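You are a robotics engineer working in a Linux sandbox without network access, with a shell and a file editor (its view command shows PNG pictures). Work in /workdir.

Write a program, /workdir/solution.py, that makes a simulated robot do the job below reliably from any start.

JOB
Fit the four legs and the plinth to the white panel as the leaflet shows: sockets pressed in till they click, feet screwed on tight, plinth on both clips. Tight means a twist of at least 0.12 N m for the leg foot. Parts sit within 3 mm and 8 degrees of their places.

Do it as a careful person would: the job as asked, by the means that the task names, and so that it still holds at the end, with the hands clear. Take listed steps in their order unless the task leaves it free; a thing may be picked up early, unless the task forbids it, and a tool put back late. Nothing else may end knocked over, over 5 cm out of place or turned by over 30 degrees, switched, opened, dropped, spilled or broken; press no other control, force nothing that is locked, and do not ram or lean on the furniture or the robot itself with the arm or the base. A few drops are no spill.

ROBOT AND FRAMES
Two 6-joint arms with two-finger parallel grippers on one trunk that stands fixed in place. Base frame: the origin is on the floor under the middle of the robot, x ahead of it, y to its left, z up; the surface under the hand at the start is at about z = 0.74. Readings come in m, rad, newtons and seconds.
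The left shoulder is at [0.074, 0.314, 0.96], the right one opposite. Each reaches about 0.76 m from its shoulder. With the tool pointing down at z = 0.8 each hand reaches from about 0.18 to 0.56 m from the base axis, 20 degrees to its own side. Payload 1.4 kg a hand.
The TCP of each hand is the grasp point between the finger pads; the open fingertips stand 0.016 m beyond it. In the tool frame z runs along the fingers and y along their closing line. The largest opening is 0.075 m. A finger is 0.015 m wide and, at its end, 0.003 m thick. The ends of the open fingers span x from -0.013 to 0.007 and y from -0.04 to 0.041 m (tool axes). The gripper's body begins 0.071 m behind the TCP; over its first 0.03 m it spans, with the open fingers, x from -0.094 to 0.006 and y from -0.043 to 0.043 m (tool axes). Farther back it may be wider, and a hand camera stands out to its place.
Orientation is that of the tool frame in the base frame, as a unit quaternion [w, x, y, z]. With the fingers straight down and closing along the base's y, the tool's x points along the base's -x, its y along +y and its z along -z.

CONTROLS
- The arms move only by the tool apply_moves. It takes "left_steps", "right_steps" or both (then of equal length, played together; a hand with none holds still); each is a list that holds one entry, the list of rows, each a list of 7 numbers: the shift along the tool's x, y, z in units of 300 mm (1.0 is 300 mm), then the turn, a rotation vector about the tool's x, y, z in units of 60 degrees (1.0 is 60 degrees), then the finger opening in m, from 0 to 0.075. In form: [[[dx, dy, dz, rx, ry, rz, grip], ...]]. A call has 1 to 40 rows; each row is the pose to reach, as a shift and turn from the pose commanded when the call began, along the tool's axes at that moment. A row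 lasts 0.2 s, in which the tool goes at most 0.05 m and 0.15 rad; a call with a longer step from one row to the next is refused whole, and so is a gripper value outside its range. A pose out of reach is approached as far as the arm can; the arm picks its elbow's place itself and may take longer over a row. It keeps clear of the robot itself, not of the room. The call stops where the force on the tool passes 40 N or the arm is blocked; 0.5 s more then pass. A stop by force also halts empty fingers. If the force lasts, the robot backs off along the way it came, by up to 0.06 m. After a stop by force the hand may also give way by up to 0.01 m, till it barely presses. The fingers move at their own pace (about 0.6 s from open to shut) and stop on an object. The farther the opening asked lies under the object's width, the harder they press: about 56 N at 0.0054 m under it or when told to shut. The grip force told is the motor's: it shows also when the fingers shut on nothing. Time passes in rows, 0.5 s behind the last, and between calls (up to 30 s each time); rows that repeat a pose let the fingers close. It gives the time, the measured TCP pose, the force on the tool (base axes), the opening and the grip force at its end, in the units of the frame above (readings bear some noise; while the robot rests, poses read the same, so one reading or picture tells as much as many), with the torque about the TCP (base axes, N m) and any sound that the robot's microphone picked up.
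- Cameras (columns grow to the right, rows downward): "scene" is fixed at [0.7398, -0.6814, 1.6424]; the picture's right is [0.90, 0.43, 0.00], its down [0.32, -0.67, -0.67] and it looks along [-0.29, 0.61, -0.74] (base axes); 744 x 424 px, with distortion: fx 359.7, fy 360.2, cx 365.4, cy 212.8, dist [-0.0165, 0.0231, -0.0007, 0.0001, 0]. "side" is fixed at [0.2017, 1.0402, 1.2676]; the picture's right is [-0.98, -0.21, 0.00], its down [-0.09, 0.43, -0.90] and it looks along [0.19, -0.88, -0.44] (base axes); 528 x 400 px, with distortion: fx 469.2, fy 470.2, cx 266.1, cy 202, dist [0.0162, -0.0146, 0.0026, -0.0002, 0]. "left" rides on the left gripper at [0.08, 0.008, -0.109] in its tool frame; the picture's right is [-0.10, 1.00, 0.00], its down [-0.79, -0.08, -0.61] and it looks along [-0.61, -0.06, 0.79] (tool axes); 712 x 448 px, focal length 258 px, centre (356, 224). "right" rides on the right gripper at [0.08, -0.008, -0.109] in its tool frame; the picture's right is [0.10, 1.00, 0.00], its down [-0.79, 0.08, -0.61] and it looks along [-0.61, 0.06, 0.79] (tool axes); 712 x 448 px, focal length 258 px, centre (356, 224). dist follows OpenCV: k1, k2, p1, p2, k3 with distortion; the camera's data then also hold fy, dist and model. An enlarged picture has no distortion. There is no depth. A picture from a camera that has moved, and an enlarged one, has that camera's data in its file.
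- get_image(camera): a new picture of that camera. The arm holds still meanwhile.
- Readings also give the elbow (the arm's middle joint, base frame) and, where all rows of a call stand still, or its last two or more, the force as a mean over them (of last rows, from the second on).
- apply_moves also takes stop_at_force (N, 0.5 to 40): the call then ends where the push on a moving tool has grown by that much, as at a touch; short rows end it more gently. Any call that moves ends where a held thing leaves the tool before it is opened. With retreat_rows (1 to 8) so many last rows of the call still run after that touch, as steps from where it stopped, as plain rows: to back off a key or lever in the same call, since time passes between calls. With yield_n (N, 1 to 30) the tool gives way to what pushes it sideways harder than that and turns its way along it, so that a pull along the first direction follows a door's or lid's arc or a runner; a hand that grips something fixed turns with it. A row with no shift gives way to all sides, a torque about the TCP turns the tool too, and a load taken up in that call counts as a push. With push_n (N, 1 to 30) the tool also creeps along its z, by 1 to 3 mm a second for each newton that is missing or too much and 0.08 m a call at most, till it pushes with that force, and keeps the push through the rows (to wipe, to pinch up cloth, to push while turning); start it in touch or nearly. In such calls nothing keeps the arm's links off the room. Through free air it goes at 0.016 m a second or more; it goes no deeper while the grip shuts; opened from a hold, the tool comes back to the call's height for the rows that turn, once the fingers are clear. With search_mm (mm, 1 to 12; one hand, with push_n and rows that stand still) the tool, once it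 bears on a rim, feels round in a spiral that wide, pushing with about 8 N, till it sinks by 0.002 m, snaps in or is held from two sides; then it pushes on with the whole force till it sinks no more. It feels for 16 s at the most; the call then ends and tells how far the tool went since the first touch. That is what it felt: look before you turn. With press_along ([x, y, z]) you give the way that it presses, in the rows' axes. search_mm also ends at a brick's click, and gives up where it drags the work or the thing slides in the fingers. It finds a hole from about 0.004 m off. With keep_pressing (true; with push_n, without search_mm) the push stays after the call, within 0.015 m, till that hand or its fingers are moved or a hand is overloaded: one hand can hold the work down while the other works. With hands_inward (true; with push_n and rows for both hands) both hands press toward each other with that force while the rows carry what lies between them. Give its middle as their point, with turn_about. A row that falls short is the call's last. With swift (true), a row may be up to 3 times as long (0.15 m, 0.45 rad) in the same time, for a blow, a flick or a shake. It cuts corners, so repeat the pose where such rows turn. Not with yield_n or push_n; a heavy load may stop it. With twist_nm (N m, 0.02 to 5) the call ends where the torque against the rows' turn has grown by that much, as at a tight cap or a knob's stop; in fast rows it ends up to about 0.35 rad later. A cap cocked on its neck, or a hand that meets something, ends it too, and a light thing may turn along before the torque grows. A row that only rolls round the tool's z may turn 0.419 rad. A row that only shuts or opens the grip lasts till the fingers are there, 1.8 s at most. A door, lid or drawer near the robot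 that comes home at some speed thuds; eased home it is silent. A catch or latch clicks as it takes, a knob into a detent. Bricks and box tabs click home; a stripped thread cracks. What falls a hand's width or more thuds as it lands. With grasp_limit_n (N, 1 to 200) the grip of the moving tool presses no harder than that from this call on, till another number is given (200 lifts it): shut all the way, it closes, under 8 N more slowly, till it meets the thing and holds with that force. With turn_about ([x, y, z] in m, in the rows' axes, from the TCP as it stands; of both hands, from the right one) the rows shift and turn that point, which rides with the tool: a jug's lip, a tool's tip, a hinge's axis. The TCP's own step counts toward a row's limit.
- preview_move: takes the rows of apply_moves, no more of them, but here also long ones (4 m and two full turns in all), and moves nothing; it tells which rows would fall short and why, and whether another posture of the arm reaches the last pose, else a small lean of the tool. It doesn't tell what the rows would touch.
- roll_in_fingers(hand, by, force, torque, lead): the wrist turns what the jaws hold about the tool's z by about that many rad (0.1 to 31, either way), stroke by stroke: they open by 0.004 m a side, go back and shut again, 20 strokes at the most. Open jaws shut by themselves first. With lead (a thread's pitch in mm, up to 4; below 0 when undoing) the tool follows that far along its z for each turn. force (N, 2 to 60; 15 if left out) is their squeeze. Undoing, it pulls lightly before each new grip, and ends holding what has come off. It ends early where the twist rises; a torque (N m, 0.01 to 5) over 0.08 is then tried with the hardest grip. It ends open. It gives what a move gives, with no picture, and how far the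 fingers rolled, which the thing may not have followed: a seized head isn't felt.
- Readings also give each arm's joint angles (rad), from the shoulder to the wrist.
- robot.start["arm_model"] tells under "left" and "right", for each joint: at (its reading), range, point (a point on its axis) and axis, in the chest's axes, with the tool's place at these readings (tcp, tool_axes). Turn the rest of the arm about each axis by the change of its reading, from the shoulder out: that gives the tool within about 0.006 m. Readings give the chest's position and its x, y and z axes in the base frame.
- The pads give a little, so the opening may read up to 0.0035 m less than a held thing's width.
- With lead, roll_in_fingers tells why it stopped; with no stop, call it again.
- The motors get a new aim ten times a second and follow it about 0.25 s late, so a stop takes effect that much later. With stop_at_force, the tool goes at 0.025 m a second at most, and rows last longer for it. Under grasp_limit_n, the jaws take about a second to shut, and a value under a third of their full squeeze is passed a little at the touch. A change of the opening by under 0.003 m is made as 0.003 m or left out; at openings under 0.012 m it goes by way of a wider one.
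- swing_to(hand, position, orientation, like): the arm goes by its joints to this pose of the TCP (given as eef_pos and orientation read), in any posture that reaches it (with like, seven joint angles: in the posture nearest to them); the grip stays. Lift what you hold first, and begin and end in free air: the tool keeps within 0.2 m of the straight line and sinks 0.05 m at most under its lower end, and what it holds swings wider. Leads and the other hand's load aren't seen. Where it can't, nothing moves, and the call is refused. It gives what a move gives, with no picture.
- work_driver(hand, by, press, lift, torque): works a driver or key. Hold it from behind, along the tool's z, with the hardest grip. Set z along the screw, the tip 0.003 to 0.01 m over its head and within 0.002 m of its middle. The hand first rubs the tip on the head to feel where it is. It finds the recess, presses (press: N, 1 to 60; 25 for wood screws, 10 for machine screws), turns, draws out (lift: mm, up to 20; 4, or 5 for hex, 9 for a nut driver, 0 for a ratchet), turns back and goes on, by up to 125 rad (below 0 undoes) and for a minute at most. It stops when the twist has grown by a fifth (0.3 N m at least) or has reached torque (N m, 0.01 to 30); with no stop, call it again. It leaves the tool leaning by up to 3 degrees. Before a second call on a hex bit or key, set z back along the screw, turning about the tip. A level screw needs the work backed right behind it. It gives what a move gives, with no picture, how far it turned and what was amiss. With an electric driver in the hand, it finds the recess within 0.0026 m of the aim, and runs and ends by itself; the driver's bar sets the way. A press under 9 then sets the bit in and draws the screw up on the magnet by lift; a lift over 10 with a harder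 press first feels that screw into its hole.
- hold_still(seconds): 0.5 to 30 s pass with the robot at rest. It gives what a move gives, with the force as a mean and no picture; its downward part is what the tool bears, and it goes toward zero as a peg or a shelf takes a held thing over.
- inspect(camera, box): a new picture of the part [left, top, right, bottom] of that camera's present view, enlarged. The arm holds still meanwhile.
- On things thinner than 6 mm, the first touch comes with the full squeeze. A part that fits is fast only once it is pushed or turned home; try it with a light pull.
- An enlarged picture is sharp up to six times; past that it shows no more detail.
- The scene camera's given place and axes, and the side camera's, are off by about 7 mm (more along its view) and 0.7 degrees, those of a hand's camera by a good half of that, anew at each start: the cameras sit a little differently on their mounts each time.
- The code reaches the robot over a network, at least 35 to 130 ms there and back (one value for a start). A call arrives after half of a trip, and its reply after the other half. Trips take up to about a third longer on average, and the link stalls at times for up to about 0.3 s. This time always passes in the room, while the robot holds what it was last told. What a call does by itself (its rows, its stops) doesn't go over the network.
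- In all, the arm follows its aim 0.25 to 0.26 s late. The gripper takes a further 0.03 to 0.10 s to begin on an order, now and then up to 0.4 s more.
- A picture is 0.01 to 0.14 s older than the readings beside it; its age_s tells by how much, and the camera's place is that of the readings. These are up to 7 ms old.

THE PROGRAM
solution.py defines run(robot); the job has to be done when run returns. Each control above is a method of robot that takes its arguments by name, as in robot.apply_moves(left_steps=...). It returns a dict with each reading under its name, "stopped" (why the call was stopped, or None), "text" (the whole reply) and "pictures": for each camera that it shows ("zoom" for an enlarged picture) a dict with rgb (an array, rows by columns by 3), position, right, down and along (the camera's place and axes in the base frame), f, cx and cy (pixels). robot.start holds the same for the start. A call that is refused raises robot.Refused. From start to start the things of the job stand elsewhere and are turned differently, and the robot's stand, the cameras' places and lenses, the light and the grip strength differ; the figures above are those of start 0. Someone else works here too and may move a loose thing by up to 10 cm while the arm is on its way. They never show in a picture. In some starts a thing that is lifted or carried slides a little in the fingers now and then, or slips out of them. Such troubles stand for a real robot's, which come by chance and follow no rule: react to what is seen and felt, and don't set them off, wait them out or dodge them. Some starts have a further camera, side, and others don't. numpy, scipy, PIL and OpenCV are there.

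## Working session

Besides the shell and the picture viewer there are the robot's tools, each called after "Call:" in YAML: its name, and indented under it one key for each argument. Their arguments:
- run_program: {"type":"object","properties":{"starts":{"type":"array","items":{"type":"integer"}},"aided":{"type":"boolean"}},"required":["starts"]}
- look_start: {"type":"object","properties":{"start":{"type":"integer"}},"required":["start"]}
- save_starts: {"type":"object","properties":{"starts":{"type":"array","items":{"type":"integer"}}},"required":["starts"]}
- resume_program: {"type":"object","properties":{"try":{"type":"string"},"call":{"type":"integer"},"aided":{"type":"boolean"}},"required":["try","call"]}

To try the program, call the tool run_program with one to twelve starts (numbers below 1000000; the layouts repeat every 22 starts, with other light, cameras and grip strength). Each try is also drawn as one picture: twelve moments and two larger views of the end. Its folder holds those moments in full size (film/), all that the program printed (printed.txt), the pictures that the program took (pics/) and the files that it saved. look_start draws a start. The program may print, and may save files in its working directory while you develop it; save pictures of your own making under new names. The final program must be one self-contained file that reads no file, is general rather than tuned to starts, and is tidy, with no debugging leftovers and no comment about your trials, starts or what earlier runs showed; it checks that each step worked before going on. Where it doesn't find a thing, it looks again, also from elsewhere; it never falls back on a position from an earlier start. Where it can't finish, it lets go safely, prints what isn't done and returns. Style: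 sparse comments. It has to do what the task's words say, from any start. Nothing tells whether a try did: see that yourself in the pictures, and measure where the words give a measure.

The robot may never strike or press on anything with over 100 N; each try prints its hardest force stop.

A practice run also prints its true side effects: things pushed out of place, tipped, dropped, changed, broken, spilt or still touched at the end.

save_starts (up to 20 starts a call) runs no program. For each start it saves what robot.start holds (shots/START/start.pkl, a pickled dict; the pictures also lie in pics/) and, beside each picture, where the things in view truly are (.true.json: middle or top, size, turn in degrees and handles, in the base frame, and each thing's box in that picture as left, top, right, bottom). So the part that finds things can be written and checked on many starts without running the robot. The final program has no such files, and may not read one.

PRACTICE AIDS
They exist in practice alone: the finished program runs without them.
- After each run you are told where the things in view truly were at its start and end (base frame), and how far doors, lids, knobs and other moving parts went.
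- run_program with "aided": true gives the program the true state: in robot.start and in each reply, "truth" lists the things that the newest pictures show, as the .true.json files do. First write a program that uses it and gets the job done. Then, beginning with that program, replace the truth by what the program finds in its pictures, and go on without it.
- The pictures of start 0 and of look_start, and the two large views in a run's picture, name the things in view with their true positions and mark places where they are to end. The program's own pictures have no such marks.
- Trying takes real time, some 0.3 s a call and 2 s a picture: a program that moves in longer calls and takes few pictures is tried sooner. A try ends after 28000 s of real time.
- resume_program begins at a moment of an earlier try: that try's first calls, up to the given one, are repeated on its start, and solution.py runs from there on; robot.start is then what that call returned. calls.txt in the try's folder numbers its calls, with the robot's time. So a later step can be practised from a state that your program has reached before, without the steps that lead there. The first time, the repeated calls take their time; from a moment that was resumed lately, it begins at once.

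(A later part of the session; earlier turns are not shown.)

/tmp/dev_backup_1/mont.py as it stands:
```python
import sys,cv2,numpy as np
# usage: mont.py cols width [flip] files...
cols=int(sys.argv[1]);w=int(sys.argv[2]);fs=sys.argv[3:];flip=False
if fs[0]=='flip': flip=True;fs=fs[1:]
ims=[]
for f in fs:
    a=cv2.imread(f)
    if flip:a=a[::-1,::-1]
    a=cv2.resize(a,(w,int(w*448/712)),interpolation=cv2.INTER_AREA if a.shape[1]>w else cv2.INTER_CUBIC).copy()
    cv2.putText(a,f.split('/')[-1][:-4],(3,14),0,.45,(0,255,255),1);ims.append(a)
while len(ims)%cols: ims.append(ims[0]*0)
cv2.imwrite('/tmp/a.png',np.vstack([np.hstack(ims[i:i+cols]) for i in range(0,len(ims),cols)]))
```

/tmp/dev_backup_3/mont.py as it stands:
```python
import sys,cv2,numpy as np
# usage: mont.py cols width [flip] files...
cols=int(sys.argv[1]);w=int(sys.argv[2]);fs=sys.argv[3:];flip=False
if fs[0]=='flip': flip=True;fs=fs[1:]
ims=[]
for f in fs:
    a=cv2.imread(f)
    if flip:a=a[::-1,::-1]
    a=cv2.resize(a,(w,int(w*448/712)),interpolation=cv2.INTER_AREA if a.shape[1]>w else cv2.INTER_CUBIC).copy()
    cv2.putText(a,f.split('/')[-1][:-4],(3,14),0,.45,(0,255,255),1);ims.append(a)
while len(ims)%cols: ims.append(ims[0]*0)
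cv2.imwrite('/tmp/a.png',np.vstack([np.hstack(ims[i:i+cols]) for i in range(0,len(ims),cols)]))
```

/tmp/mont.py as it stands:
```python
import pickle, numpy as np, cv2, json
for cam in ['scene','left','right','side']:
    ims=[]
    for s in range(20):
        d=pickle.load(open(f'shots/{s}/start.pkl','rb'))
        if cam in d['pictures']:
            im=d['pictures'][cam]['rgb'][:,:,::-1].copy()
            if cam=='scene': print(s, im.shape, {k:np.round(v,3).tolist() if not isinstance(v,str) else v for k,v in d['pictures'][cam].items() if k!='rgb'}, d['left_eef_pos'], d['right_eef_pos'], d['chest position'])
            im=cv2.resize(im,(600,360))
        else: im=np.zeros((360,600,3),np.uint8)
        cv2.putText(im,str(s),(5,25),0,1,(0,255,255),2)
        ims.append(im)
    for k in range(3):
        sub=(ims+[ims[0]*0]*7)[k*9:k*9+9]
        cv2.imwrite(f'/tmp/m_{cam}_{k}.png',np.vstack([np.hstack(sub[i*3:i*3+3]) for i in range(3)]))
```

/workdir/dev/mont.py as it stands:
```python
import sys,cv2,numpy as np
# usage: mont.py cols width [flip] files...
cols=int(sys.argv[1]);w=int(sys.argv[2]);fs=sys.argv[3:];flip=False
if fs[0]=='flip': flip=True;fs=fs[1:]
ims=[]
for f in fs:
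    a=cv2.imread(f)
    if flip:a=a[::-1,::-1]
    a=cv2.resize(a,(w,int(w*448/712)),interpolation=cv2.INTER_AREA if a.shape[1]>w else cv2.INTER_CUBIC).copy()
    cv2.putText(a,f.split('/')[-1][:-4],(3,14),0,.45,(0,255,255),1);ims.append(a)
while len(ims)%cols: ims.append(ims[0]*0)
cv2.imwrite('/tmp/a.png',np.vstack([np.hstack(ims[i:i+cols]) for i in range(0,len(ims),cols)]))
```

Call:
run_program:
  starts: [1,3,4,6,8,10,12,17]
  aided: true

```text
start 1: the program ran to its end; ended at 2058 s after 1478 calls; force stops 0; side effects: lg rack l was pushed out of place; picture: runs/067_start1/film.png
truly, at the start (base frame, m): leg tube middle [0.667, 0.413, 0.803], turned 178.0 degrees; leg tube middle [0.611, 0.154, 0.803], turned -30.0 degrees; leg tube middle [0.643, 0.348, 0.803], turned 94.0 degrees; leg tube middle [0.519, 0.331, 0.803], turned -145.0 degrees; plinth clip middle [0.625, 0.254, 0.748], turned -110.0 degrees; plinth clip middle [0.535, 0.209, 0.748], turned -44.0 degrees; plinth board middle [0.51, -0.488, 0.82], turned 167.0 degrees; leg socket middle [0.313, 0.493, 0.76], turned -49.0 degrees; leg socket middle [0.311, 0.159, 0.761], turned 77.0 degrees; leg socket middle [0.435, 0.326, 0.76], turned -115.0 degrees; leg socket middle [0.484, 0.46, 0.76], turned 118.0 degrees; leg foot middle [0.413, -0.302, 0.768], turned -88.0 degrees; leg foot middle [0.32, -0.303, 0.762], turned 169.0 degrees; leg foot middle [0.612, -0.292, 0.762], turned 0.0 degrees; leg foot middle [0.504, -0.387, 0.768], turned -88.0 degrees; end unit floor middle [0.46, -0.05, 0.749], turned -90.0 degrees
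truly, at the end (base frame, m): leg tube middle [0.28, 0.103, 0.825], turned 66.0 degrees; leg tube middle [0.46, 0.2, 0.827], turned 135.0 degrees; leg tube middle [0.531, 0.054, 0.825], turned 9.0 degrees; leg tube middle [0.356, -0.039, 0.825], turned 109.0 degrees; plinth clip middle [0.36, -0.044, 0.796], turned -151.0 degrees; plinth clip middle [0.53, 0.061, 0.797], turned 9.0 degrees; plinth board middle [0.51, -0.488, 0.82], turned 167.0 degrees; leg socket middle [0.458, 0.197, 0.769], turned 170.0 degrees; leg socket middle [0.355, -0.039, 0.768], turned -114.0 degrees; leg socket middle [0.281, 0.103, 0.768], turned 126.0 degrees; leg socket middle [0.532, 0.055, 0.768], turned 9.0 degrees; leg foot middle [0.413, -0.302, 0.768], turned -88.0 degrees; leg foot middle [0.32, -0.303, 0.762], turned 169.0 degrees; leg foot middle [0.612, -0.292, 0.762], turned 0.0 degrees; leg foot middle [0.504, -0.387, 0.768], turned -88.0 degrees; socket block middle [0.466, 0.334, 0.749], turned -100.0 degrees
fit tube (far right leg): dropped on purpose
fit tube (near right leg): dropped on purpose
fit clip (far right leg): dropped on purpose
fit clip (far left leg): the clip is not to be seen
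fit clip (far left leg): the panel is not to be seen
fit clip (far left leg): the panel is not to be seen
fit clip (far left leg): the panel is not to be seen
fit clip (far left leg): the panel is not to be seen
fit clip (far left leg): the panel is not to be seen
Not done: fit socket (far right leg), fit socket (far left leg), fit socket (near right leg), fit tube (far right leg), fit tube (far left leg), fit tube (near right leg), fit tube (near left leg), fit clip (far right leg), fit clip (far left leg), fit foot (far right leg)

start 3: the program ran to its end; ended at 2389 s after 1520 calls; force stops 0; side effects: none; picture: runs/067_start3/film.png
truly, at the start (base frame, m): leg tube middle [0.367, 0.498, 0.803], turned 76.0 degrees; leg tube middle [0.538, 0.553, 0.803], turned -91.0 degrees; leg tube middle [0.558, 0.332, 0.803], turned 159.0 degrees; leg tube middle [0.435, 0.505, 0.803], turned -42.0 degrees; plinth clip middle [0.622, 0.422, 0.748], turned 1.0 degrees; plinth clip middle [0.537, 0.405, 0.748], turned -128.0 degrees; plinth board middle [0.495, -0.309, 0.82], turned 175.0 degrees; leg socket middle [0.293, 0.571, 0.76], turned 16.0 degrees; leg socket middle [0.299, 0.324, 0.761], turned 38.0 degrees; leg socket middle [0.444, 0.414, 0.767], turned -90.0 degrees; leg socket middle [0.3, 0.408, 0.761], turned 172.0 degrees; leg foot middle [0.338, -0.126, 0.762], turned -115.0 degrees; leg foot middle [0.547, -0.414, 0.762], turned -106.0 degrees; leg foot middle [0.337, -0.213, 0.762], turned -71.0 degrees; leg foot middle [0.636, -0.115, 0.762], turned -154.0 degrees; end unit floor middle [0.46, 0.1, 0.749], turned -90.0 degrees
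truly, at the end (base frame, m): leg tube middle [0.526, 0.001, 0.825], turned -57.0 degrees; leg tube middle [0.365, 0.2, 0.825], turned -58.0 degrees; leg tube middle [0.525, 0.201, 0.825], turned 151.0 degrees; leg tube middle [0.365, 0.001, 0.825], turned -114.0 degrees; plinth clip middle [0.532, 0.201, 0.796], turned -90.0 degrees; plinth clip middle [0.532, 0.0, 0.796], turned -89.0 degrees; plinth board middle [0.495, -0.309, 0.82], turned 175.0 degrees; leg socket middle [0.525, 0.0, 0.767], turned -66.0 degrees; leg socket middle [0.365, 0.0, 0.767], turned -103.0 degrees; leg socket middle [0.525, 0.2, 0.768], turned -117.0 degrees; leg socket middle [0.365, 0.2, 0.768], turned 151.0 degrees; leg foot middle [0.338, -0.126, 0.762], turned -115.0 degrees; leg foot middle [0.547, -0.414, 0.762], turned -106.0 degrees; leg foot middle [0.526, 0.001, 0.887], turned -6.0 degrees; leg foot middle [0.636, -0.115, 0.762], turned -154.0 degrees; socket block middle [0.4, 0.369, 0.749], turned -90.0 degrees
fit tube (far right leg): dropped on purpose
fit tube (near right leg): dropped on purpose
fit tube (near right leg): the tube doesn't go in
fit clip (far right leg): dropped on purpose
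fit clip (far left leg): the fingers missed the clip
fit clip (far left leg): the fingers missed the clip
fit foot (far right leg): dropped on purpose
All steps are done.

start 4: the program ran to its end; ended at 1979 s after 1279 calls; force stops 0; side effects: none; picture: runs/067_start4/film.png
truly, at the start (base frame, m): leg tube middle [0.306, 0.46, 0.803], turned -144.0 degrees; leg tube middle [0.573, 0.162, 0.803], turned 27.0 degrees; leg tube middle [0.368, 0.37, 0.803], turned 178.0 degrees; leg tube middle [0.569, 0.236, 0.803], turned 177.0 degrees; plinth clip middle [0.494, 0.242, 0.748], turned -36.0 degrees; plinth clip middle [0.489, 0.155, 0.748], turned -66.0 degrees; plinth board middle [0.415, -0.456, 0.82], turned -180.0 degrees; leg socket middle [0.388, 0.501, 0.76], turned -120.0 degrees; leg socket middle [0.253, 0.174, 0.761], turned -133.0 degrees; leg socket middle [0.482, 0.465, 0.76], turned 120.0 degrees; leg socket middle [0.5, 0.337, 0.76], turned 108.0 degrees; leg foot middle [0.274, -0.326, 0.762], turned 29.0 degrees; leg foot middle [0.323, -0.578, 0.762], turned -94.0 degrees; leg foot middle [0.595, -0.378, 0.762], turned 102.0 degrees; leg foot middle [0.648, -0.177, 0.762], turned 48.0 degrees; plinth rest middle [0.415, -0.46, 0.757], turned -90.0 degrees
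truly, at the end (base frame, m): leg tube middle [0.315, -0.154, 0.825], turned 120.0 degrees; leg tube middle [0.313, 0.046, 0.825], turned 59.0 degrees; leg tube middle [0.473, 0.048, 0.825], turned 131.0 degrees; leg tube middle [0.476, -0.152, 0.825], turned 42.0 degrees; plinth clip middle [0.48, 0.048, 0.796], turned -91.0 degrees; plinth clip middle [0.482, -0.152, 0.796], turned -90.0 degrees; plinth board middle [0.415, -0.456, 0.82], turned -180.0 degrees; leg socket middle [0.315, -0.154, 0.768], turned -168.0 degrees; leg socket middle [0.313, 0.046, 0.768], turned -94.0 degrees; leg socket middle [0.475, -0.152, 0.767], turned 48.0 degrees; leg socket middle [0.473, 0.048, 0.768], turned 51.0 degrees; leg foot middle [0.274, -0.326, 0.762], turned 29.0 degrees; leg foot middle [0.323, -0.578, 0.762], turned -94.0 degrees; leg foot middle [0.476, -0.152, 0.887], turned 82.0 degrees; leg foot middle [0.648, -0.177, 0.762], turned 48.0 degrees; plinth rest middle [0.415, -0.46, 0.757], turned -90.0 degrees
fit socket (far right leg): the socket is not where it was
fit socket (near left leg): the right arm was stopped: fell short
fit tube (far right leg): dropped on purpose
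fit tube (near right leg): dropped on purpose
fit clip (far right leg): dropped on purpose
fit clip (far right leg): the fingers missed the clip
fit foot (far right leg): dropped on purpose
All steps are done.

start 6: the program ran to its end; ended at 2087 s after 1404 calls; force stops 0; side effects: none; picture: runs/067_start6/film.png
truly, at the start (base frame, m): leg tube middle [0.314, 0.447, 0.803], turned 21.0 degrees; leg tube middle [0.583, 0.369, 0.803], turned -14.0 degrees; leg tube middle [0.452, 0.396, 0.803], turned 18.0 degrees; leg tube middle [0.542, 0.279, 0.803], turned 168.0 degrees; plinth clip middle [0.465, 0.507, 0.748], turned 4.0 degrees; plinth clip middle [0.538, 0.159, 0.748], turned -48.0 degrees; plinth board middle [0.486, -0.499, 0.82], turned 165.0 degrees; leg socket middle [0.223, 0.279, 0.76], turned 113.0 degrees; leg socket middle [0.344, 0.181, 0.767], turned -89.0 degrees; leg socket middle [0.431, 0.271, 0.767], turned -89.0 degrees; leg socket middle [0.432, 0.183, 0.767], turned -89.0 degrees; leg foot middle [0.263, -0.291, 0.762], turned 179.0 degrees; leg foot middle [0.365, -0.352, 0.768], turned -88.0 degrees; leg foot middle [0.558, -0.358, 0.762], turned -116.0 degrees; leg foot middle [0.647, -0.216, 0.762], turned -32.0 degrees; end unit floor middle [0.41, -0.05, 0.749], turned -90.0 degrees
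truly, at the end (base frame, m): leg tube middle [0.474, 0.05, 0.825], turned -38.0 degrees; leg tube middle [0.315, -0.151, 0.825], turned -69.0 degrees; leg tube middle [0.602, -0.03, 0.797], turned -59.0 degrees; leg tube middle [0.475, -0.15, 0.825], turned 119.0 degrees; plinth clip middle [0.465, 0.507, 0.748], turned 4.0 degrees; plinth clip middle [0.538, 0.159, 0.748], turned -48.0 degrees; plinth board middle [0.486, -0.499, 0.82], turned 165.0 degrees; leg socket middle [0.315, 0.05, 0.768], turned -143.0 degrees; leg socket middle [0.475, -0.15, 0.768], turned -129.0 degrees; leg socket middle [0.315, -0.15, 0.768], turned -150.0 degrees; leg socket middle [0.475, 0.05, 0.768], turned -98.0 degrees; leg foot middle [0.263, -0.291, 0.762], turned 179.0 degrees; leg foot middle [0.365, -0.352, 0.768], turned -88.0 degrees; leg foot middle [0.558, -0.358, 0.762], turned -116.0 degrees; leg foot middle [0.647, -0.216, 0.762], turned -32.0 degrees; foot block middle [0.407, -0.307, 0.752], turned -88.0 degrees
fit socket (near left leg): the left arm was stopped: fell short
fit tube (far right leg): dropped on purpose
fit tube (near right leg): dropped on purpose
fit tube (near left leg): no tube is to be seen
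fit tube (near left leg): no tube is to be seen
fit tube (near left leg): no tube is to be seen
fit tube (near left leg): no tube is to be seen
fit tube (near left leg): no tube is to be seen
fit tube (near left leg): no tube is to be seen
Not done: fit tube (near left leg), fit clip (far right leg), fit clip (far left leg), fit foot (far right leg)

start 8: the program ran to its end; ended at 2356 s after 1640 calls; force stops 0; side effects: none; picture: runs/067_start8/film.png
truly, at the start (base frame, m): leg tube middle [0.435, 0.36, 0.803], turned -158.0 degrees; leg tube middle [0.411, 0.453, 0.803], turned -90.0 degrees; leg tube middle [0.629, 0.066, 0.803], turned 5.0 degrees; leg tube middle [0.628, 0.243, 0.803], turned 64.0 degrees; plinth clip middle [0.629, 0.412, 0.748], turned -169.0 degrees; plinth clip middle [0.545, 0.188, 0.748], turned 114.0 degrees; plinth board middle [0.502, -0.448, 0.82], turned -179.0 degrees; leg socket middle [0.335, 0.315, 0.761], turned -131.0 degrees; leg socket middle [0.301, 0.207, 0.761], turned 61.0 degrees; leg socket middle [0.531, 0.469, 0.76], turned -64.0 degrees; leg socket middle [0.556, 0.273, 0.76], turned 4.0 degrees; leg foot middle [0.421, -0.275, 0.768], turned -89.0 degrees; leg foot middle [0.333, -0.263, 0.762], turned 135.0 degrees; leg foot middle [0.57, -0.312, 0.758], turned 88.0 degrees; leg foot middle [0.666, -0.222, 0.762], turned -4.0 degrees; end unit floor middle [0.46, -0.05, 0.749], turned -90.0 degrees
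truly, at the end (base frame, m): leg tube middle [0.525, 0.05, 0.825], turned 165.0 degrees; leg tube middle [0.365, -0.15, 0.825], turned -130.0 degrees; leg tube middle [0.366, 0.05, 0.825], turned 174.0 degrees; leg tube middle [0.526, -0.15, 0.825], turned 26.0 degrees; plinth clip middle [0.532, 0.05, 0.796], turned -90.0 degrees; plinth clip middle [0.533, -0.15, 0.796], turned -90.0 degrees; plinth board middle [0.502, -0.448, 0.82], turned -179.0 degrees; leg socket middle [0.526, 0.05, 0.768], turned 126.0 degrees; leg socket middle [0.526, -0.15, 0.768], turned -69.0 degrees; leg socket middle [0.366, 0.05, 0.768], turned -84.0 degrees; leg socket middle [0.365, -0.15, 0.768], turned -54.0 degrees; leg foot middle [0.421, -0.275, 0.768], turned -89.0 degrees; leg foot middle [0.333, -0.263, 0.762], turned 135.0 degrees; leg foot middle [0.318, -0.472, 0.762], turned 57.0 degrees; leg foot middle [0.666, -0.222, 0.762], turned -4.0 degrees; plinth rest middle [0.502, -0.452, 0.757], turned -89.0 degrees
fit tube (far right leg): dropped on purpose
fit tube (near right leg): dropped on purpose
fit tube (near left leg): the tube doesn't go in
fit clip (far right leg): dropped on purpose
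fit foot (far right leg): dropped on purpose
fit foot (far right leg): no foot can be brought to its place
fit foot (far right leg): no foot can be brought to its place
fit foot (far right leg): no foot can be brought to its place
fit foot (far right leg): no foot can be brought to its place
fit foot (far right leg): no foot can be brought to its place
Not done: fit foot (far right leg)

start 10: the program ran to its end; ended at 2078 s after 1301 calls; force stops 0; side effects: none; picture: runs/067_start10/film.png
truly, at the start (base frame, m): leg tube middle [0.326, 0.492, 0.803], turned 89.0 degrees; leg tube middle [0.427, 0.391, 0.803], turned -5.0 degrees; leg tube middle [0.496, 0.467, 0.803], turned 165.0 degrees; leg tube middle [0.644, 0.233, 0.803], turned 125.0 degrees; plinth clip middle [0.582, 0.435, 0.748], turned 50.0 degrees; plinth clip middle [0.535, 0.213, 0.748], turned 102.0 degrees; plinth board middle [0.486, -0.448, 0.82], turned -177.0 degrees; leg socket middle [0.599, 0.349, 0.76], turned -68.0 degrees; leg socket middle [0.405, 0.522, 0.76], turned 175.0 degrees; leg socket middle [0.302, 0.36, 0.76], turned 30.0 degrees; leg socket middle [0.436, 0.233, 0.767], turned -80.0 degrees; leg foot middle [0.629, -0.213, 0.762], turned 78.0 degrees; leg foot middle [0.329, -0.207, 0.762], turned -37.0 degrees; leg foot middle [0.701, -0.315, 0.762], turned 12.0 degrees; leg foot middle [0.666, -0.109, 0.762], turned 150.0 degrees; socket block middle [0.386, 0.269, 0.749], turned -80.0 degrees
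truly, at the end (base frame, m): leg tube middle [0.366, -0.1, 0.825], turned 38.0 degrees; leg tube middle [0.524, 0.101, 0.826], turned -29.0 degrees; leg tube middle [0.365, 0.1, 0.825], turned -117.0 degrees; leg tube middle [0.525, -0.099, 0.825], turned 26.0 degrees; plinth clip middle [0.532, -0.099, 0.796], turned -89.0 degrees; plinth clip middle [0.53, 0.101, 0.797], turned -91.0 degrees; plinth board middle [0.486, -0.448, 0.82], turned -177.0 degrees; leg socket middle [0.525, 0.101, 0.768], turned -91.0 degrees; leg socket middle [0.365, -0.1, 0.768], turned 77.0 degrees; leg socket middle [0.365, 0.1, 0.768], turned 32.0 degrees; leg socket middle [0.525, -0.099, 0.767], turned -114.0 degrees; leg foot middle [0.62, -0.096, 0.77], turned 141.0 degrees; leg foot middle [0.525, -0.099, 0.886], turned -45.0 degrees; leg foot middle [0.701, -0.315, 0.762], turned 12.0 degrees; leg foot middle [0.666, -0.109, 0.762], turned 150.0 degrees; plinth rest middle [0.486, -0.452, 0.757], turned -87.0 degrees
fit tube (far right leg): dropped on purpose
fit tube (near right leg): dropped on purpose
fit clip (far right leg): dropped on purpose
fit foot (far right leg): dropped on purpose
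fit foot (far right leg): no foot can be brought to its place
All steps are done.

start 12: the program ran to its end; ended at 1649 s after 1113 calls; force stops 0; side effects: none; picture: runs/067_start12/film.png
truly, at the start (base frame, m): leg tube middle [0.565, 0.473, 0.803], turned -6.0 degrees; leg tube middle [0.541, 0.35, 0.803], turned -29.0 degrees; leg tube middle [0.5, 0.412, 0.803], turned 178.0 degrees; leg tube middle [0.589, 0.174, 0.803], turned -109.0 degrees; plinth clip middle [0.462, 0.501, 0.748], turned 64.0 degrees; plinth clip middle [0.66, -0.011, 0.748], turned 90.0 degrees; plinth board middle [0.434, -0.375, 0.82], turned 176.0 degrees; leg socket middle [0.291, 0.361, 0.767], turned -95.0 degrees; leg socket middle [0.382, 0.547, 0.76], turned -92.0 degrees; leg socket middle [0.361, 0.457, 0.76], turned 75.0 degrees; leg socket middle [0.48, 0.264, 0.76], turned -120.0 degrees; leg foot middle [0.371, -0.171, 0.768], turned -90.0 degrees; leg foot middle [0.371, -0.259, 0.768], turned -90.0 degrees; leg foot middle [0.282, -0.27, 0.762], turned -152.0 degrees; leg foot middle [0.639, -0.182, 0.762], turned 50.0 degrees; foot block middle [0.415, -0.215, 0.752], turned -90.0 degrees
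truly, at the end (base frame, m): leg tube middle [0.648, 0.255, 0.801], turned -31.0 degrees; leg tube middle [0.475, 0.15, 0.826], turned -57.0 degrees; leg tube middle [0.563, 0.432, 0.757], turned 109.0 degrees; leg tube middle [0.475, -0.05, 0.825], turned -139.0 degrees; plinth clip middle [0.462, 0.501, 0.748], turned 64.0 degrees; plinth clip middle [0.66, -0.011, 0.748], turned 90.0 degrees; plinth board middle [0.434, -0.375, 0.82], turned 176.0 degrees; leg socket middle [0.315, -0.05, 0.768], turned -168.0 degrees; leg socket middle [0.476, 0.15, 0.768], turned -160.0 degrees; leg socket middle [0.475, -0.05, 0.768], turned 8.0 degrees; leg socket middle [0.315, 0.15, 0.768], turned -160.0 degrees; leg foot middle [0.371, -0.171, 0.768], turned -90.0 degrees; leg foot middle [0.371, -0.259, 0.768], turned -90.0 degrees; leg foot middle [0.282, -0.27, 0.762], turned -152.0 degrees; leg foot middle [0.639, -0.182, 0.762], turned 50.0 degrees; socket block middle [0.331, 0.313, 0.749], turned -95.0 degrees
fit socket (near right leg): the fingers missed the socket
fit tube (far right leg): dropped on purpose
fit tube (near right leg): dropped on purpose
fit tube (near right leg): no tube can be brought to its place
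fit tube (near right leg): a pose is out of reach
fit tube (near right leg): no tube can be brought to its place
fit tube (near right leg): a pose is out of reach
fit tube (near right leg): no tube can be brought to its place
Not done: fit tube (near right leg), fit tube (near left leg), fit clip (far right leg), fit clip (far left leg), fit foot (far right leg)

start 17: the program ran to its end; ended at 1956 s after 1340 calls; force stops 0; side effects: lg tube3 on the floor; picture: runs/067_start17/film.png
truly, at the start (base frame, m): leg tube middle [0.334, 0.517, 0.803], turned -3.0 degrees; leg tube middle [0.389, 0.577, 0.803], turned 111.0 degrees; leg tube middle [0.454, 0.575, 0.803], turned 131.0 degrees; leg tube middle [0.579, 0.53, 0.803], turned 84.0 degrees; plinth clip middle [0.589, 0.438, 0.748], turned -129.0 degrees; plinth clip middle [0.581, 0.333, 0.748], turned -126.0 degrees; plinth board middle [0.587, -0.332, 0.82], turned -155.0 degrees; leg socket middle [0.327, 0.432, 0.761], turned -24.0 degrees; leg socket middle [0.375, 0.317, 0.767], turned -96.0 degrees; leg socket middle [0.495, 0.499, 0.76], turned 85.0 degrees; leg socket middle [0.462, 0.309, 0.767], turned -96.0 degrees; leg foot middle [0.457, -0.119, 0.768], turned -87.0 degrees; leg foot middle [0.461, -0.206, 0.768], turned -87.0 degrees; leg foot middle [0.356, -0.105, 0.762], turned 65.0 degrees; leg foot middle [0.374, -0.246, 0.762], turned -99.0 degrees; socket block middle [0.423, 0.357, 0.749], turned -96.0 degrees
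truly, at the end (base frame, m): leg tube middle [0.365, -0.001, 0.825], turned -78.0 degrees; leg tube middle [0.526, 0.0, 0.825], turned 27.0 degrees; leg tube middle [0.526, 0.2, 0.825], turned 81.0 degrees; leg tube middle [0.538, 0.831, 0.017], turned -27.0 degrees; plinth clip middle [0.589, 0.438, 0.748], turned -129.0 degrees; plinth clip middle [0.581, 0.333, 0.748], turned -126.0 degrees; plinth board middle [0.587, -0.332, 0.82], turned -155.0 degrees; leg socket middle [0.365, 0.199, 0.768], turned -33.0 degrees; leg socket middle [0.365, -0.001, 0.768], turned -144.0 degrees; leg socket middle [0.525, 0.0, 0.768], turned 33.0 degrees; leg socket middle [0.525, 0.2, 0.768], turned -107.0 degrees; leg foot middle [0.457, -0.119, 0.768], turned -87.0 degrees; leg foot middle [0.461, -0.206, 0.768], turned -87.0 degrees; leg foot middle [0.356, -0.105, 0.762], turned 65.0 degrees; leg foot middle [0.374, -0.246, 0.762], turned -99.0 degrees; socket block middle [0.423, 0.357, 0.749], turned -96.0 degrees
fit tube (far right leg): dropped on purpose
fit tube (near right leg): dropped on purpose
fit tube (near left leg): no tube is to be seen
fit tube (near left leg): no tube is to be seen
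fit tube (near left leg): no tube is to be seen
fit tube (near left leg): no tube is to be seen
fit tube (near left leg): no tube is to be seen
fit tube (near left leg): no tube is to be seen
Not done: fit tube (near left leg), fit clip (far right leg), fit clip (far left leg), fit foot (far right leg)
```

```bash
cd /workdir/dev; ./L 067_start1 | sed -n '/##### fit_clip (65, 100)/,/!!!!!/p' | grep -v "anchor\|swing_to" | sed -E 's/(\.[0-9]{3})[0-9]+/\1/g' | cut -c1-190 | head -70
```

```text
##### fit_clip (65, 100) t1341 t1350
plan clip value 0.73 left [ 0.497 -0.095  0.765] lean 2 tilt 42 [0.422  0.379 0.74  ]
relook clip 0.67 65 [  2.1   2.6  -1.2  19.6 -12.   65.1]
  [v084]
  correct [ 1.  -1.   0.4 -7.7 -2.5  5.3] [ 0.3  0.9 -0.3 -6.5  0.5  6.3]
  correct [-1.1  1.4 -0.9  3.1  2.8 -0. ] [ 0.4 -2.3  6.4  0.1 -0.2 -0.5]
grasp miss [ 1.1 -1.4  0.9 -3.1 -2.8  0. ] open 0.074
  width 0.040 0.042
hold -13 -0 [ -1.3   2.1   0.4   9.8   2.7 155.7]
  [v085]
route 0.000 0.018 10
hold 2 5 [-1.1  0.4 -0.6  4.9  6.8 17.2]
  [v086]
set down [-3.914  0.549  0.932]
relook clip 0.81 94 [  0.3   0.4   0.6   2.8 -14.7  -4.2]
  [v087]
plan clip value 2.09 left [0.421 0.374 0.749] lean 0 tilt 50 None
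relook clip 0.85 98 [  2.5   1.5   0.1   2.1  -0.5 -11.2]
  [v088]
  correct [ 1.3 -0.6  1.4  0.2 -2.8 -3.7] [-3.2 -3.2 -3.   3.6 -1.6  0.2]
  correct [ 0.8 -0.   1.5 -1.2 -6.7 -0.4] [ 0.7 -3.6  1.8 -4.4 -4.4  1.5]
grasp miss [-0.8  0.  -1.5  1.2  6.7  0.4] open 0.074
  width 0.040 0.042
hold 54 58 [ -0.4   1.9   2.   -1.7 -19.4   7.3]
  [v089]
hold 75 82 [ 1.2  0.8 -0.3  0.  -4.9 39. ]
  [v090]
seat tube 0.72 92 [-1.5  1.  -1.2 -1.   5.8  0. ]
  [v091]
seat tube 0.85 121 [ 1.1  0.3  1.1  3.5 -3.5 -0. ]
  [v092]
  poke [-2.4 -0.3 -1.7]
  drag [ 0.8 -0.  -2.7] [ 3.7 -5.8  3.3]
  drag [ 2.6  1.3 -4.5] [ 3.  -3.3  5.6]
  sink [-1.2 -0.5 -1.9] [ 2.1 -2.1  1.3]
  sink [-1.3 -0.7 -2.6] [ 0.4 -0.7  4.6]
  sink [-1.1 -1.  -2.5] [-5.8  4.8  1.8]
  poke [-3.2  1.7 -0.3]
  drag [-0.8  0.5 -1.3] [ 7.7 -6.7  3.8]
  drag [ 1.  -1.8 -3.3] [ 5.8 -5.6  5.9]
  drag [ 2.5 -2.2 -3.9] [ 6.2 -4.3  5.7]
  drag [ 4.4 -3.  -4.6] [ 5.  -4.2  6.2]
  sink [-2.  -1.4 -1.5] [0.  1.8 1.7]
  sink [-3.   0.3 -1.8] [-4.9  5.1  1.7]
  sink [-3.1  0.4 -2.1] [ 0.7 -1.7  5. ]
  poke [-1.9 -2.7 -1.4]
  drag [ 2.3 -2.9 -1.9] [ 5.6 -6.9  3.1]
  drag [ 3.5  0.6 -4.2] [ 2.8 -1.8  4.8]
  drag [ 6.8 -0.1 -4.7] [ 2.2 -3.1  5.4]
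  sink [ 0.1 -1.8 -1.9] [ 3.2 -2.8  2.6]
  sink [-1.  -1.7 -2. ] [-5.1  5.6  1.4]
  sink [-1.2 -1.6 -2.4] [-2.5  0.8  4.9]
hold 93 98 [ -0.9  -0.7   0.6 -11.1  18.2 -33.8]
  [v093]
seat tube 0.73 99 [ -0.8   1.1  -0.6 -12.1  -5.    0. ]
  [v094]
seat tube 0.86 122 [-0.2 -0.3 -0.5 -0.4 -0.5  0. ]
  [v095]
  poke [-2.2  0.3 -0.5]
  drag [ 1.8  0.2 -1.2] [ 6.2 -6.9  4.7]
  drag [ 8.   1.8 -2.1] [ 2.7 -2.1  2.6]
  drag [ 8.1  0.9 -7.9] [ 5.1 -5.1  5.4]
  sink [  5.2   0.3 -22.3] [ 3.8 -2.2 -0.7]
  slid [ 0.1 -0.2  3.2] [-0.2 -1.9  2.4]
  press [-2.1 -0.7 -2.1] [ 0.6 -1.   2.3]
relook clip 0.53 57 [-1.6  0.3 -0.9 -3.4 -1.9 -2.5]
  [v096]
measure clip 0.77 176 [   0.3    0.2   -0.5   -9.8    2.2 2954. ] first 0.48 114
  [v097]
  [v098]
```

View /workdir/runs/067_start1/film.png

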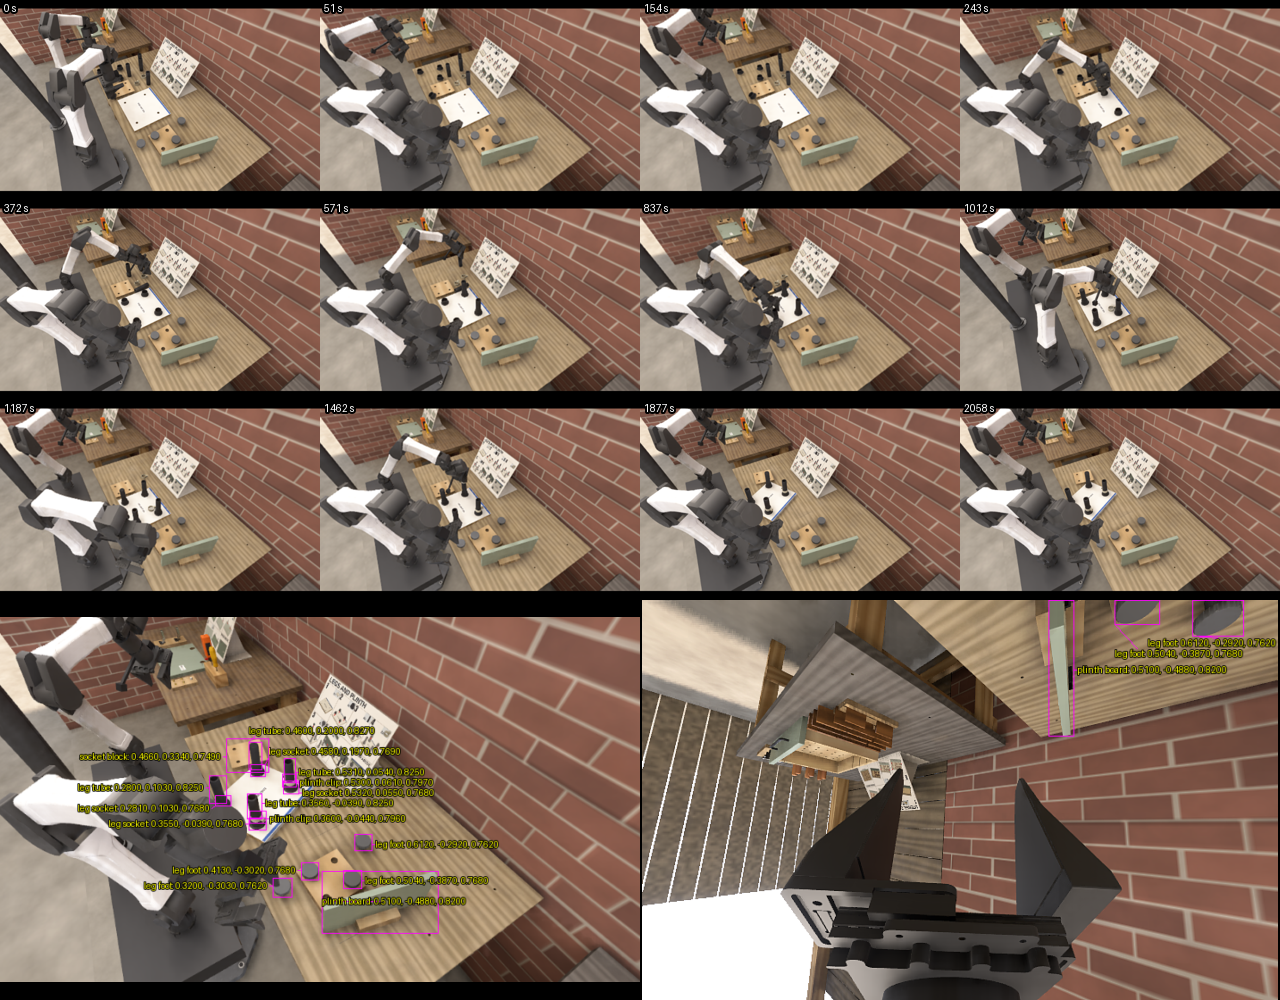

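```bash
cd /workdir/dev; ./L 067_start1 | sed -n '/##### fit_clip (65, 100)/,/!!!!!/p' | sed -E 's/(\.[0-9]{3})[0-9]+/\1/g' | cut -c1-170 | sed -n '/2954/,$p' | head -120
```

```text
measure clip 0.77 176 [   0.3    0.2   -0.5   -9.8    2.2 2954. ] first 0.48 114
  [v097]
  [v098]
clip off 169.108
  #1018 t1518 swing_to {'hand': 'left', 'like': [0.396, 0.792, 0.0, 0.951, 1.061, 1.199, -0.932]} 
  anchor 0.71 601 [ 0.5 -1.6 -0.5 -3.2 -0.5  1.8]
  #1022 t1520 swing_to {'hand': 'left', 'like': [0.401, 0.768, 0.0, 0.998, 1.086, 1.182, -1.019]} 
  anchor 0.67 474 [-0.2  0.1  0.1 -3.2 -3.1  0.8]
  #1026 t1523 swing_to {'hand': 'left', 'like': [0.489, 0.705, 0.0, 1.093, 0.934, 1.44, -0.347]} 
  anchor 0.65 435 [-0.1  0.4 -0.9 -4.3 -6.5 -0.5]
  #1030 t1526 swing_to {'hand': 'left', 'like': [0.541, 0.702, 0.0, 1.098, 0.916, 1.663, 0.279]} 
  anchor 0.71 382 [-2.1  0.9 -1.8 -1.1 -5.6 -1.2]
measure clip 0.78 373 [ 0.4  0.3 -0.6 -2.2 -5.5  2.6] first 0.78 371
  [v099]
  [v100]
  [v101]
  [v102]
clip off 169.255
regrip left -75 of -169 1.40
  #1034 t1532 swing_to {'hand': 'left', 'like': [0.581, 0.836, 0.0, 0.852, 1.148, 1.848, 0.923]} 
relook clip 0.58 68 [-2.   0.6 -1.8 -1.7 -1.1  4. ]
  [v103]
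  correct [-0.5 -0.9 -0.3 -3.8 -3.1 -2. ] [-1.9 -1.7  6.1 -8.9 -0.7  0.6]
  correct [ 0.5  0.2 -0.7 -3.5 -2.9 -3. ] [  1.7  -0.8   7.  -13.8  -3.2  -4.6]
grasp miss [-0.5 -0.2  0.7  3.5  2.9  3. ] open 0.075
  width 0.040 0.042
  #1046 t1558 swing_to {'hand': 'left', 'like': [0.368, 0.417, 0.0, 1.913, -0.07, 1.161, -0.351]} 
  anchor 0.05 38 [ 2.   1.7  0.4 -0.7 -0.1 -0.2]
  #1050 t1562 swing_to {'hand': 'left', 'like': [0.464, 0.733, 0.0, 1.042, 0.963, 1.403, -0.447]} 
  anchor 0.06 59 [ 0.7 -1.2  0.9 -0.   3.4 -3.3]
measure clip 0.00 0 [0. 0. 0. 0. 0. 0.] first 0.00 0
!!!!! the clip is not to be seen
```

```bash
cd /workdir/runs/067_start1; sed -n '1034,1052p' calls.txt | cut -c1-100; ls v10[2-5]* state_10*; python3 /workdir/dev/mont.py 1 1400 v104_fault.jpg; grep -n -A14 "#1034" log.txt | cut -c1-200; grep -n "T  " log.txt | cut -c1-300;  grep -n DROP log.txt
```

```text
1034 1532.5 s swing_to
1035 1535.1 s apply_moves
1036 1535.1 s inspect
1037 1536.6 s apply_moves
1038 1538.0 s apply_moves
1039 1539.3 s apply_moves
1040 1547.9 s apply_moves
1041 1552.5 s apply_moves
1042 1553.7 s apply_moves
1043 1554.8 s apply_moves
1044 1556.2 s apply_moves
1045 1557.6 s apply_moves
1046 1558.4 s swing_to
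1047 1560.8 s apply_moves
1048 1560.8 s get_image
1049 1560.9 s inspect
1050 1561.8 s swing_to
1051 1563.4 s apply_moves
1052 1563.4 s get_image
state_1056.pkl
v102_measure.jpg
v102_measure.pkl
v103_relook.jpg
v103_relook.pkl
v104_fault.jpg
v105_fault.jpg
777:  #1034 t1532 swing_to {'hand': 'left', 'like': [0.581, 0.836, 0.0, 0.852, 1.148, 1.848, 0.923]} 
778-relook clip 0.58 68 [-2.   0.6 -1.8 -1.7 -1.1  4. ]
779-  [v103]
780-  correct [-0.5 -0.9 -0.3 -3.8 -3.1 -2. ] [-1.9 -1.7  6.1 -8.9 -0.7  0.6]
781-  correct [ 0.5  0.2 -0.7 -3.5 -2.9 -3. ] [  1.7  -0.8   7.  -13.8  -3.2  -4.6]
782-grasp miss [-0.5 -0.2  0.7  3.5  2.9  3. ] open 0.075
783-  width 0.0409 0.042
784-  #1046 t1558 swing_to {'hand': 'left', 'like': [0.368, 0.417, 0.0, 1.913, -0.07, 1.161, -0.351]} 
785-  anchor 0.05 38 [ 2.   1.7  0.4 -0.7 -0.1 -0.2]
786-  #1050 t1562 swing_to {'hand': 'left', 'like': [0.464, 0.733, 0.0, 1.042, 0.963, 1.403, -0.447]} 
787-  anchor 0.06 59 [ 0.7 -1.2  0.9 -0.   3.4 -3.3]
788-measure clip 0.00 0 [0. 0. 0. 0. 0. 0.] first 0.00 0
789-!!!!! the clip is not to be seen
790-== checkpoint 1056 fault
791-  #1059 t1566 swing_to {'hand': 'left', 'like': [0.389, 0.744, 0.0, 1.033, 1.026, 1.201, -0.941]} 
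199:   T  leg tube [0.667, 0.413, 0.803] y178 t0 | leg tube [0.537, 0.126, 0.762] y-73 t84 | leg tube [0.643, 0.348, 0.803] y94 t0 | leg tube [0.519, 0.331, 0.803] y-145 t0
312:   T  leg tube [0.663, 0.405, 0.803] y176 t0 | leg tube [0.537, 0.126, 0.762] y-73 t84 | leg tube [0.525, 0.049, 0.825] y73 t0 | leg tube [0.525, -0.151, 0.825] y164 t0
517:   T  plinth clip [0.625, 0.254, 0.748] y-110 t0 | plinth clip [0.504, -0.099, 0.766] y-93 t0
197:DROP tube 0.08 [0.6129 0.1629 0.7772]
310:DROP tube 0.02 [0.6627 0.4196 0.7724]
514:DROP clip 0.59 [ 0.4964 -0.094   0.9118]
```

```bash
cd /workdir/runs/067_start1; python3 -c "
import cv2,numpy as np
a=cv2.imread('v104_fault.jpg');b=cv2.imread('v103_relook.jpg');b=cv2.resize(b,(712,424))
cv2.imwrite('/tmp/a.png',np.vstack([np.hstack([a[:,:712],a[:,712:1424]]),np.hstack([b,cv2.resize(cv2.imread('v099_measure.jpg'),(712,424))])]))"
```

```text
(no output)
```

View /tmp/a.png

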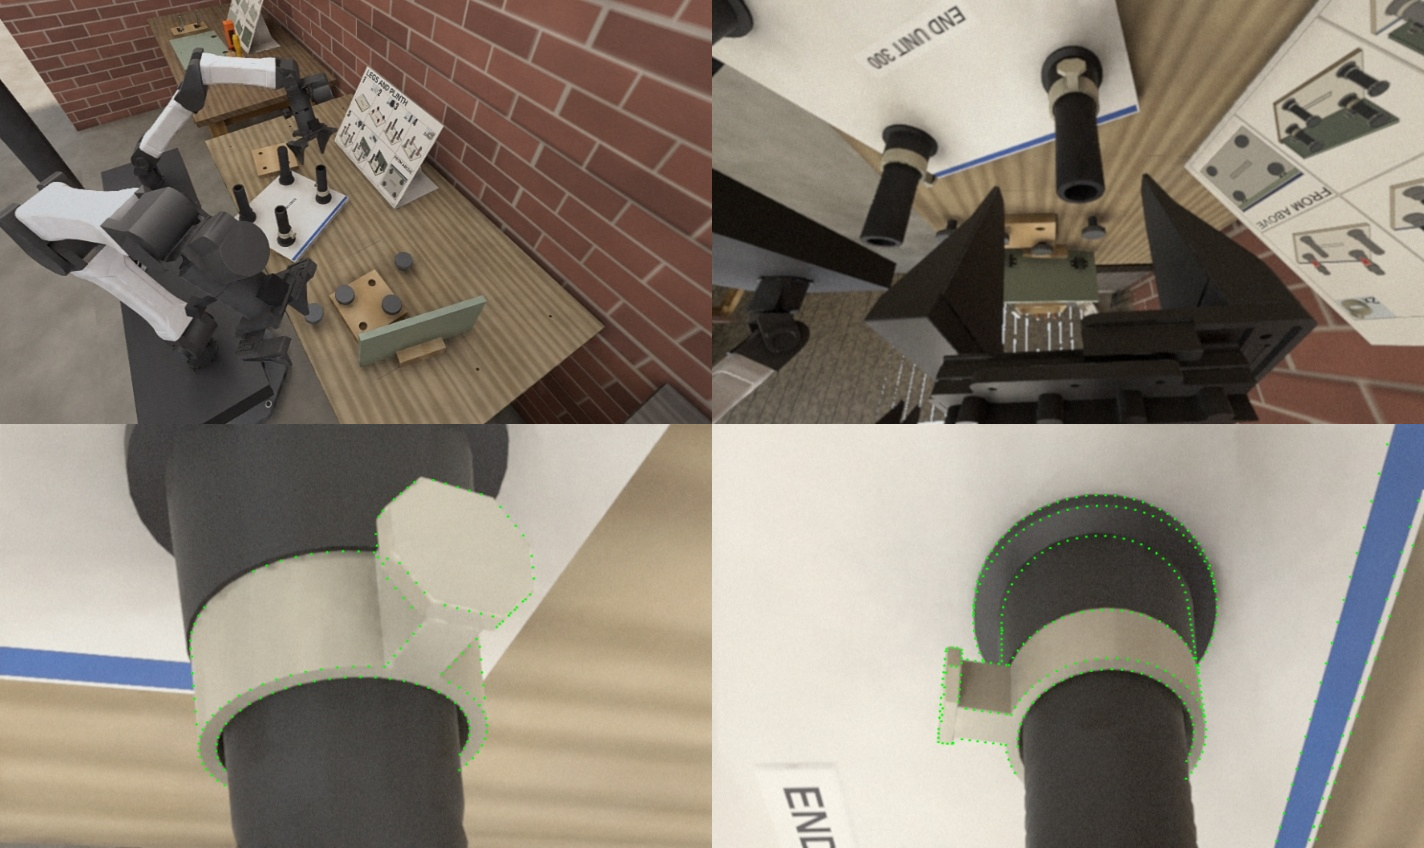

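```bash
cd /workdir/runs/067_start1; python3 /workdir/dev/mont.py 4 380 v084_relook.jpg v085_hold.jpg v086_hold.jpg v087_relook.jpg v088_relook.jpg v089_hold.jpg v090_hold.jpg v092_seat.jpg v093_hold.jpg v095_seat.jpg v096_relook.jpg v097_measure.jpg
```

```text
(no output)
```

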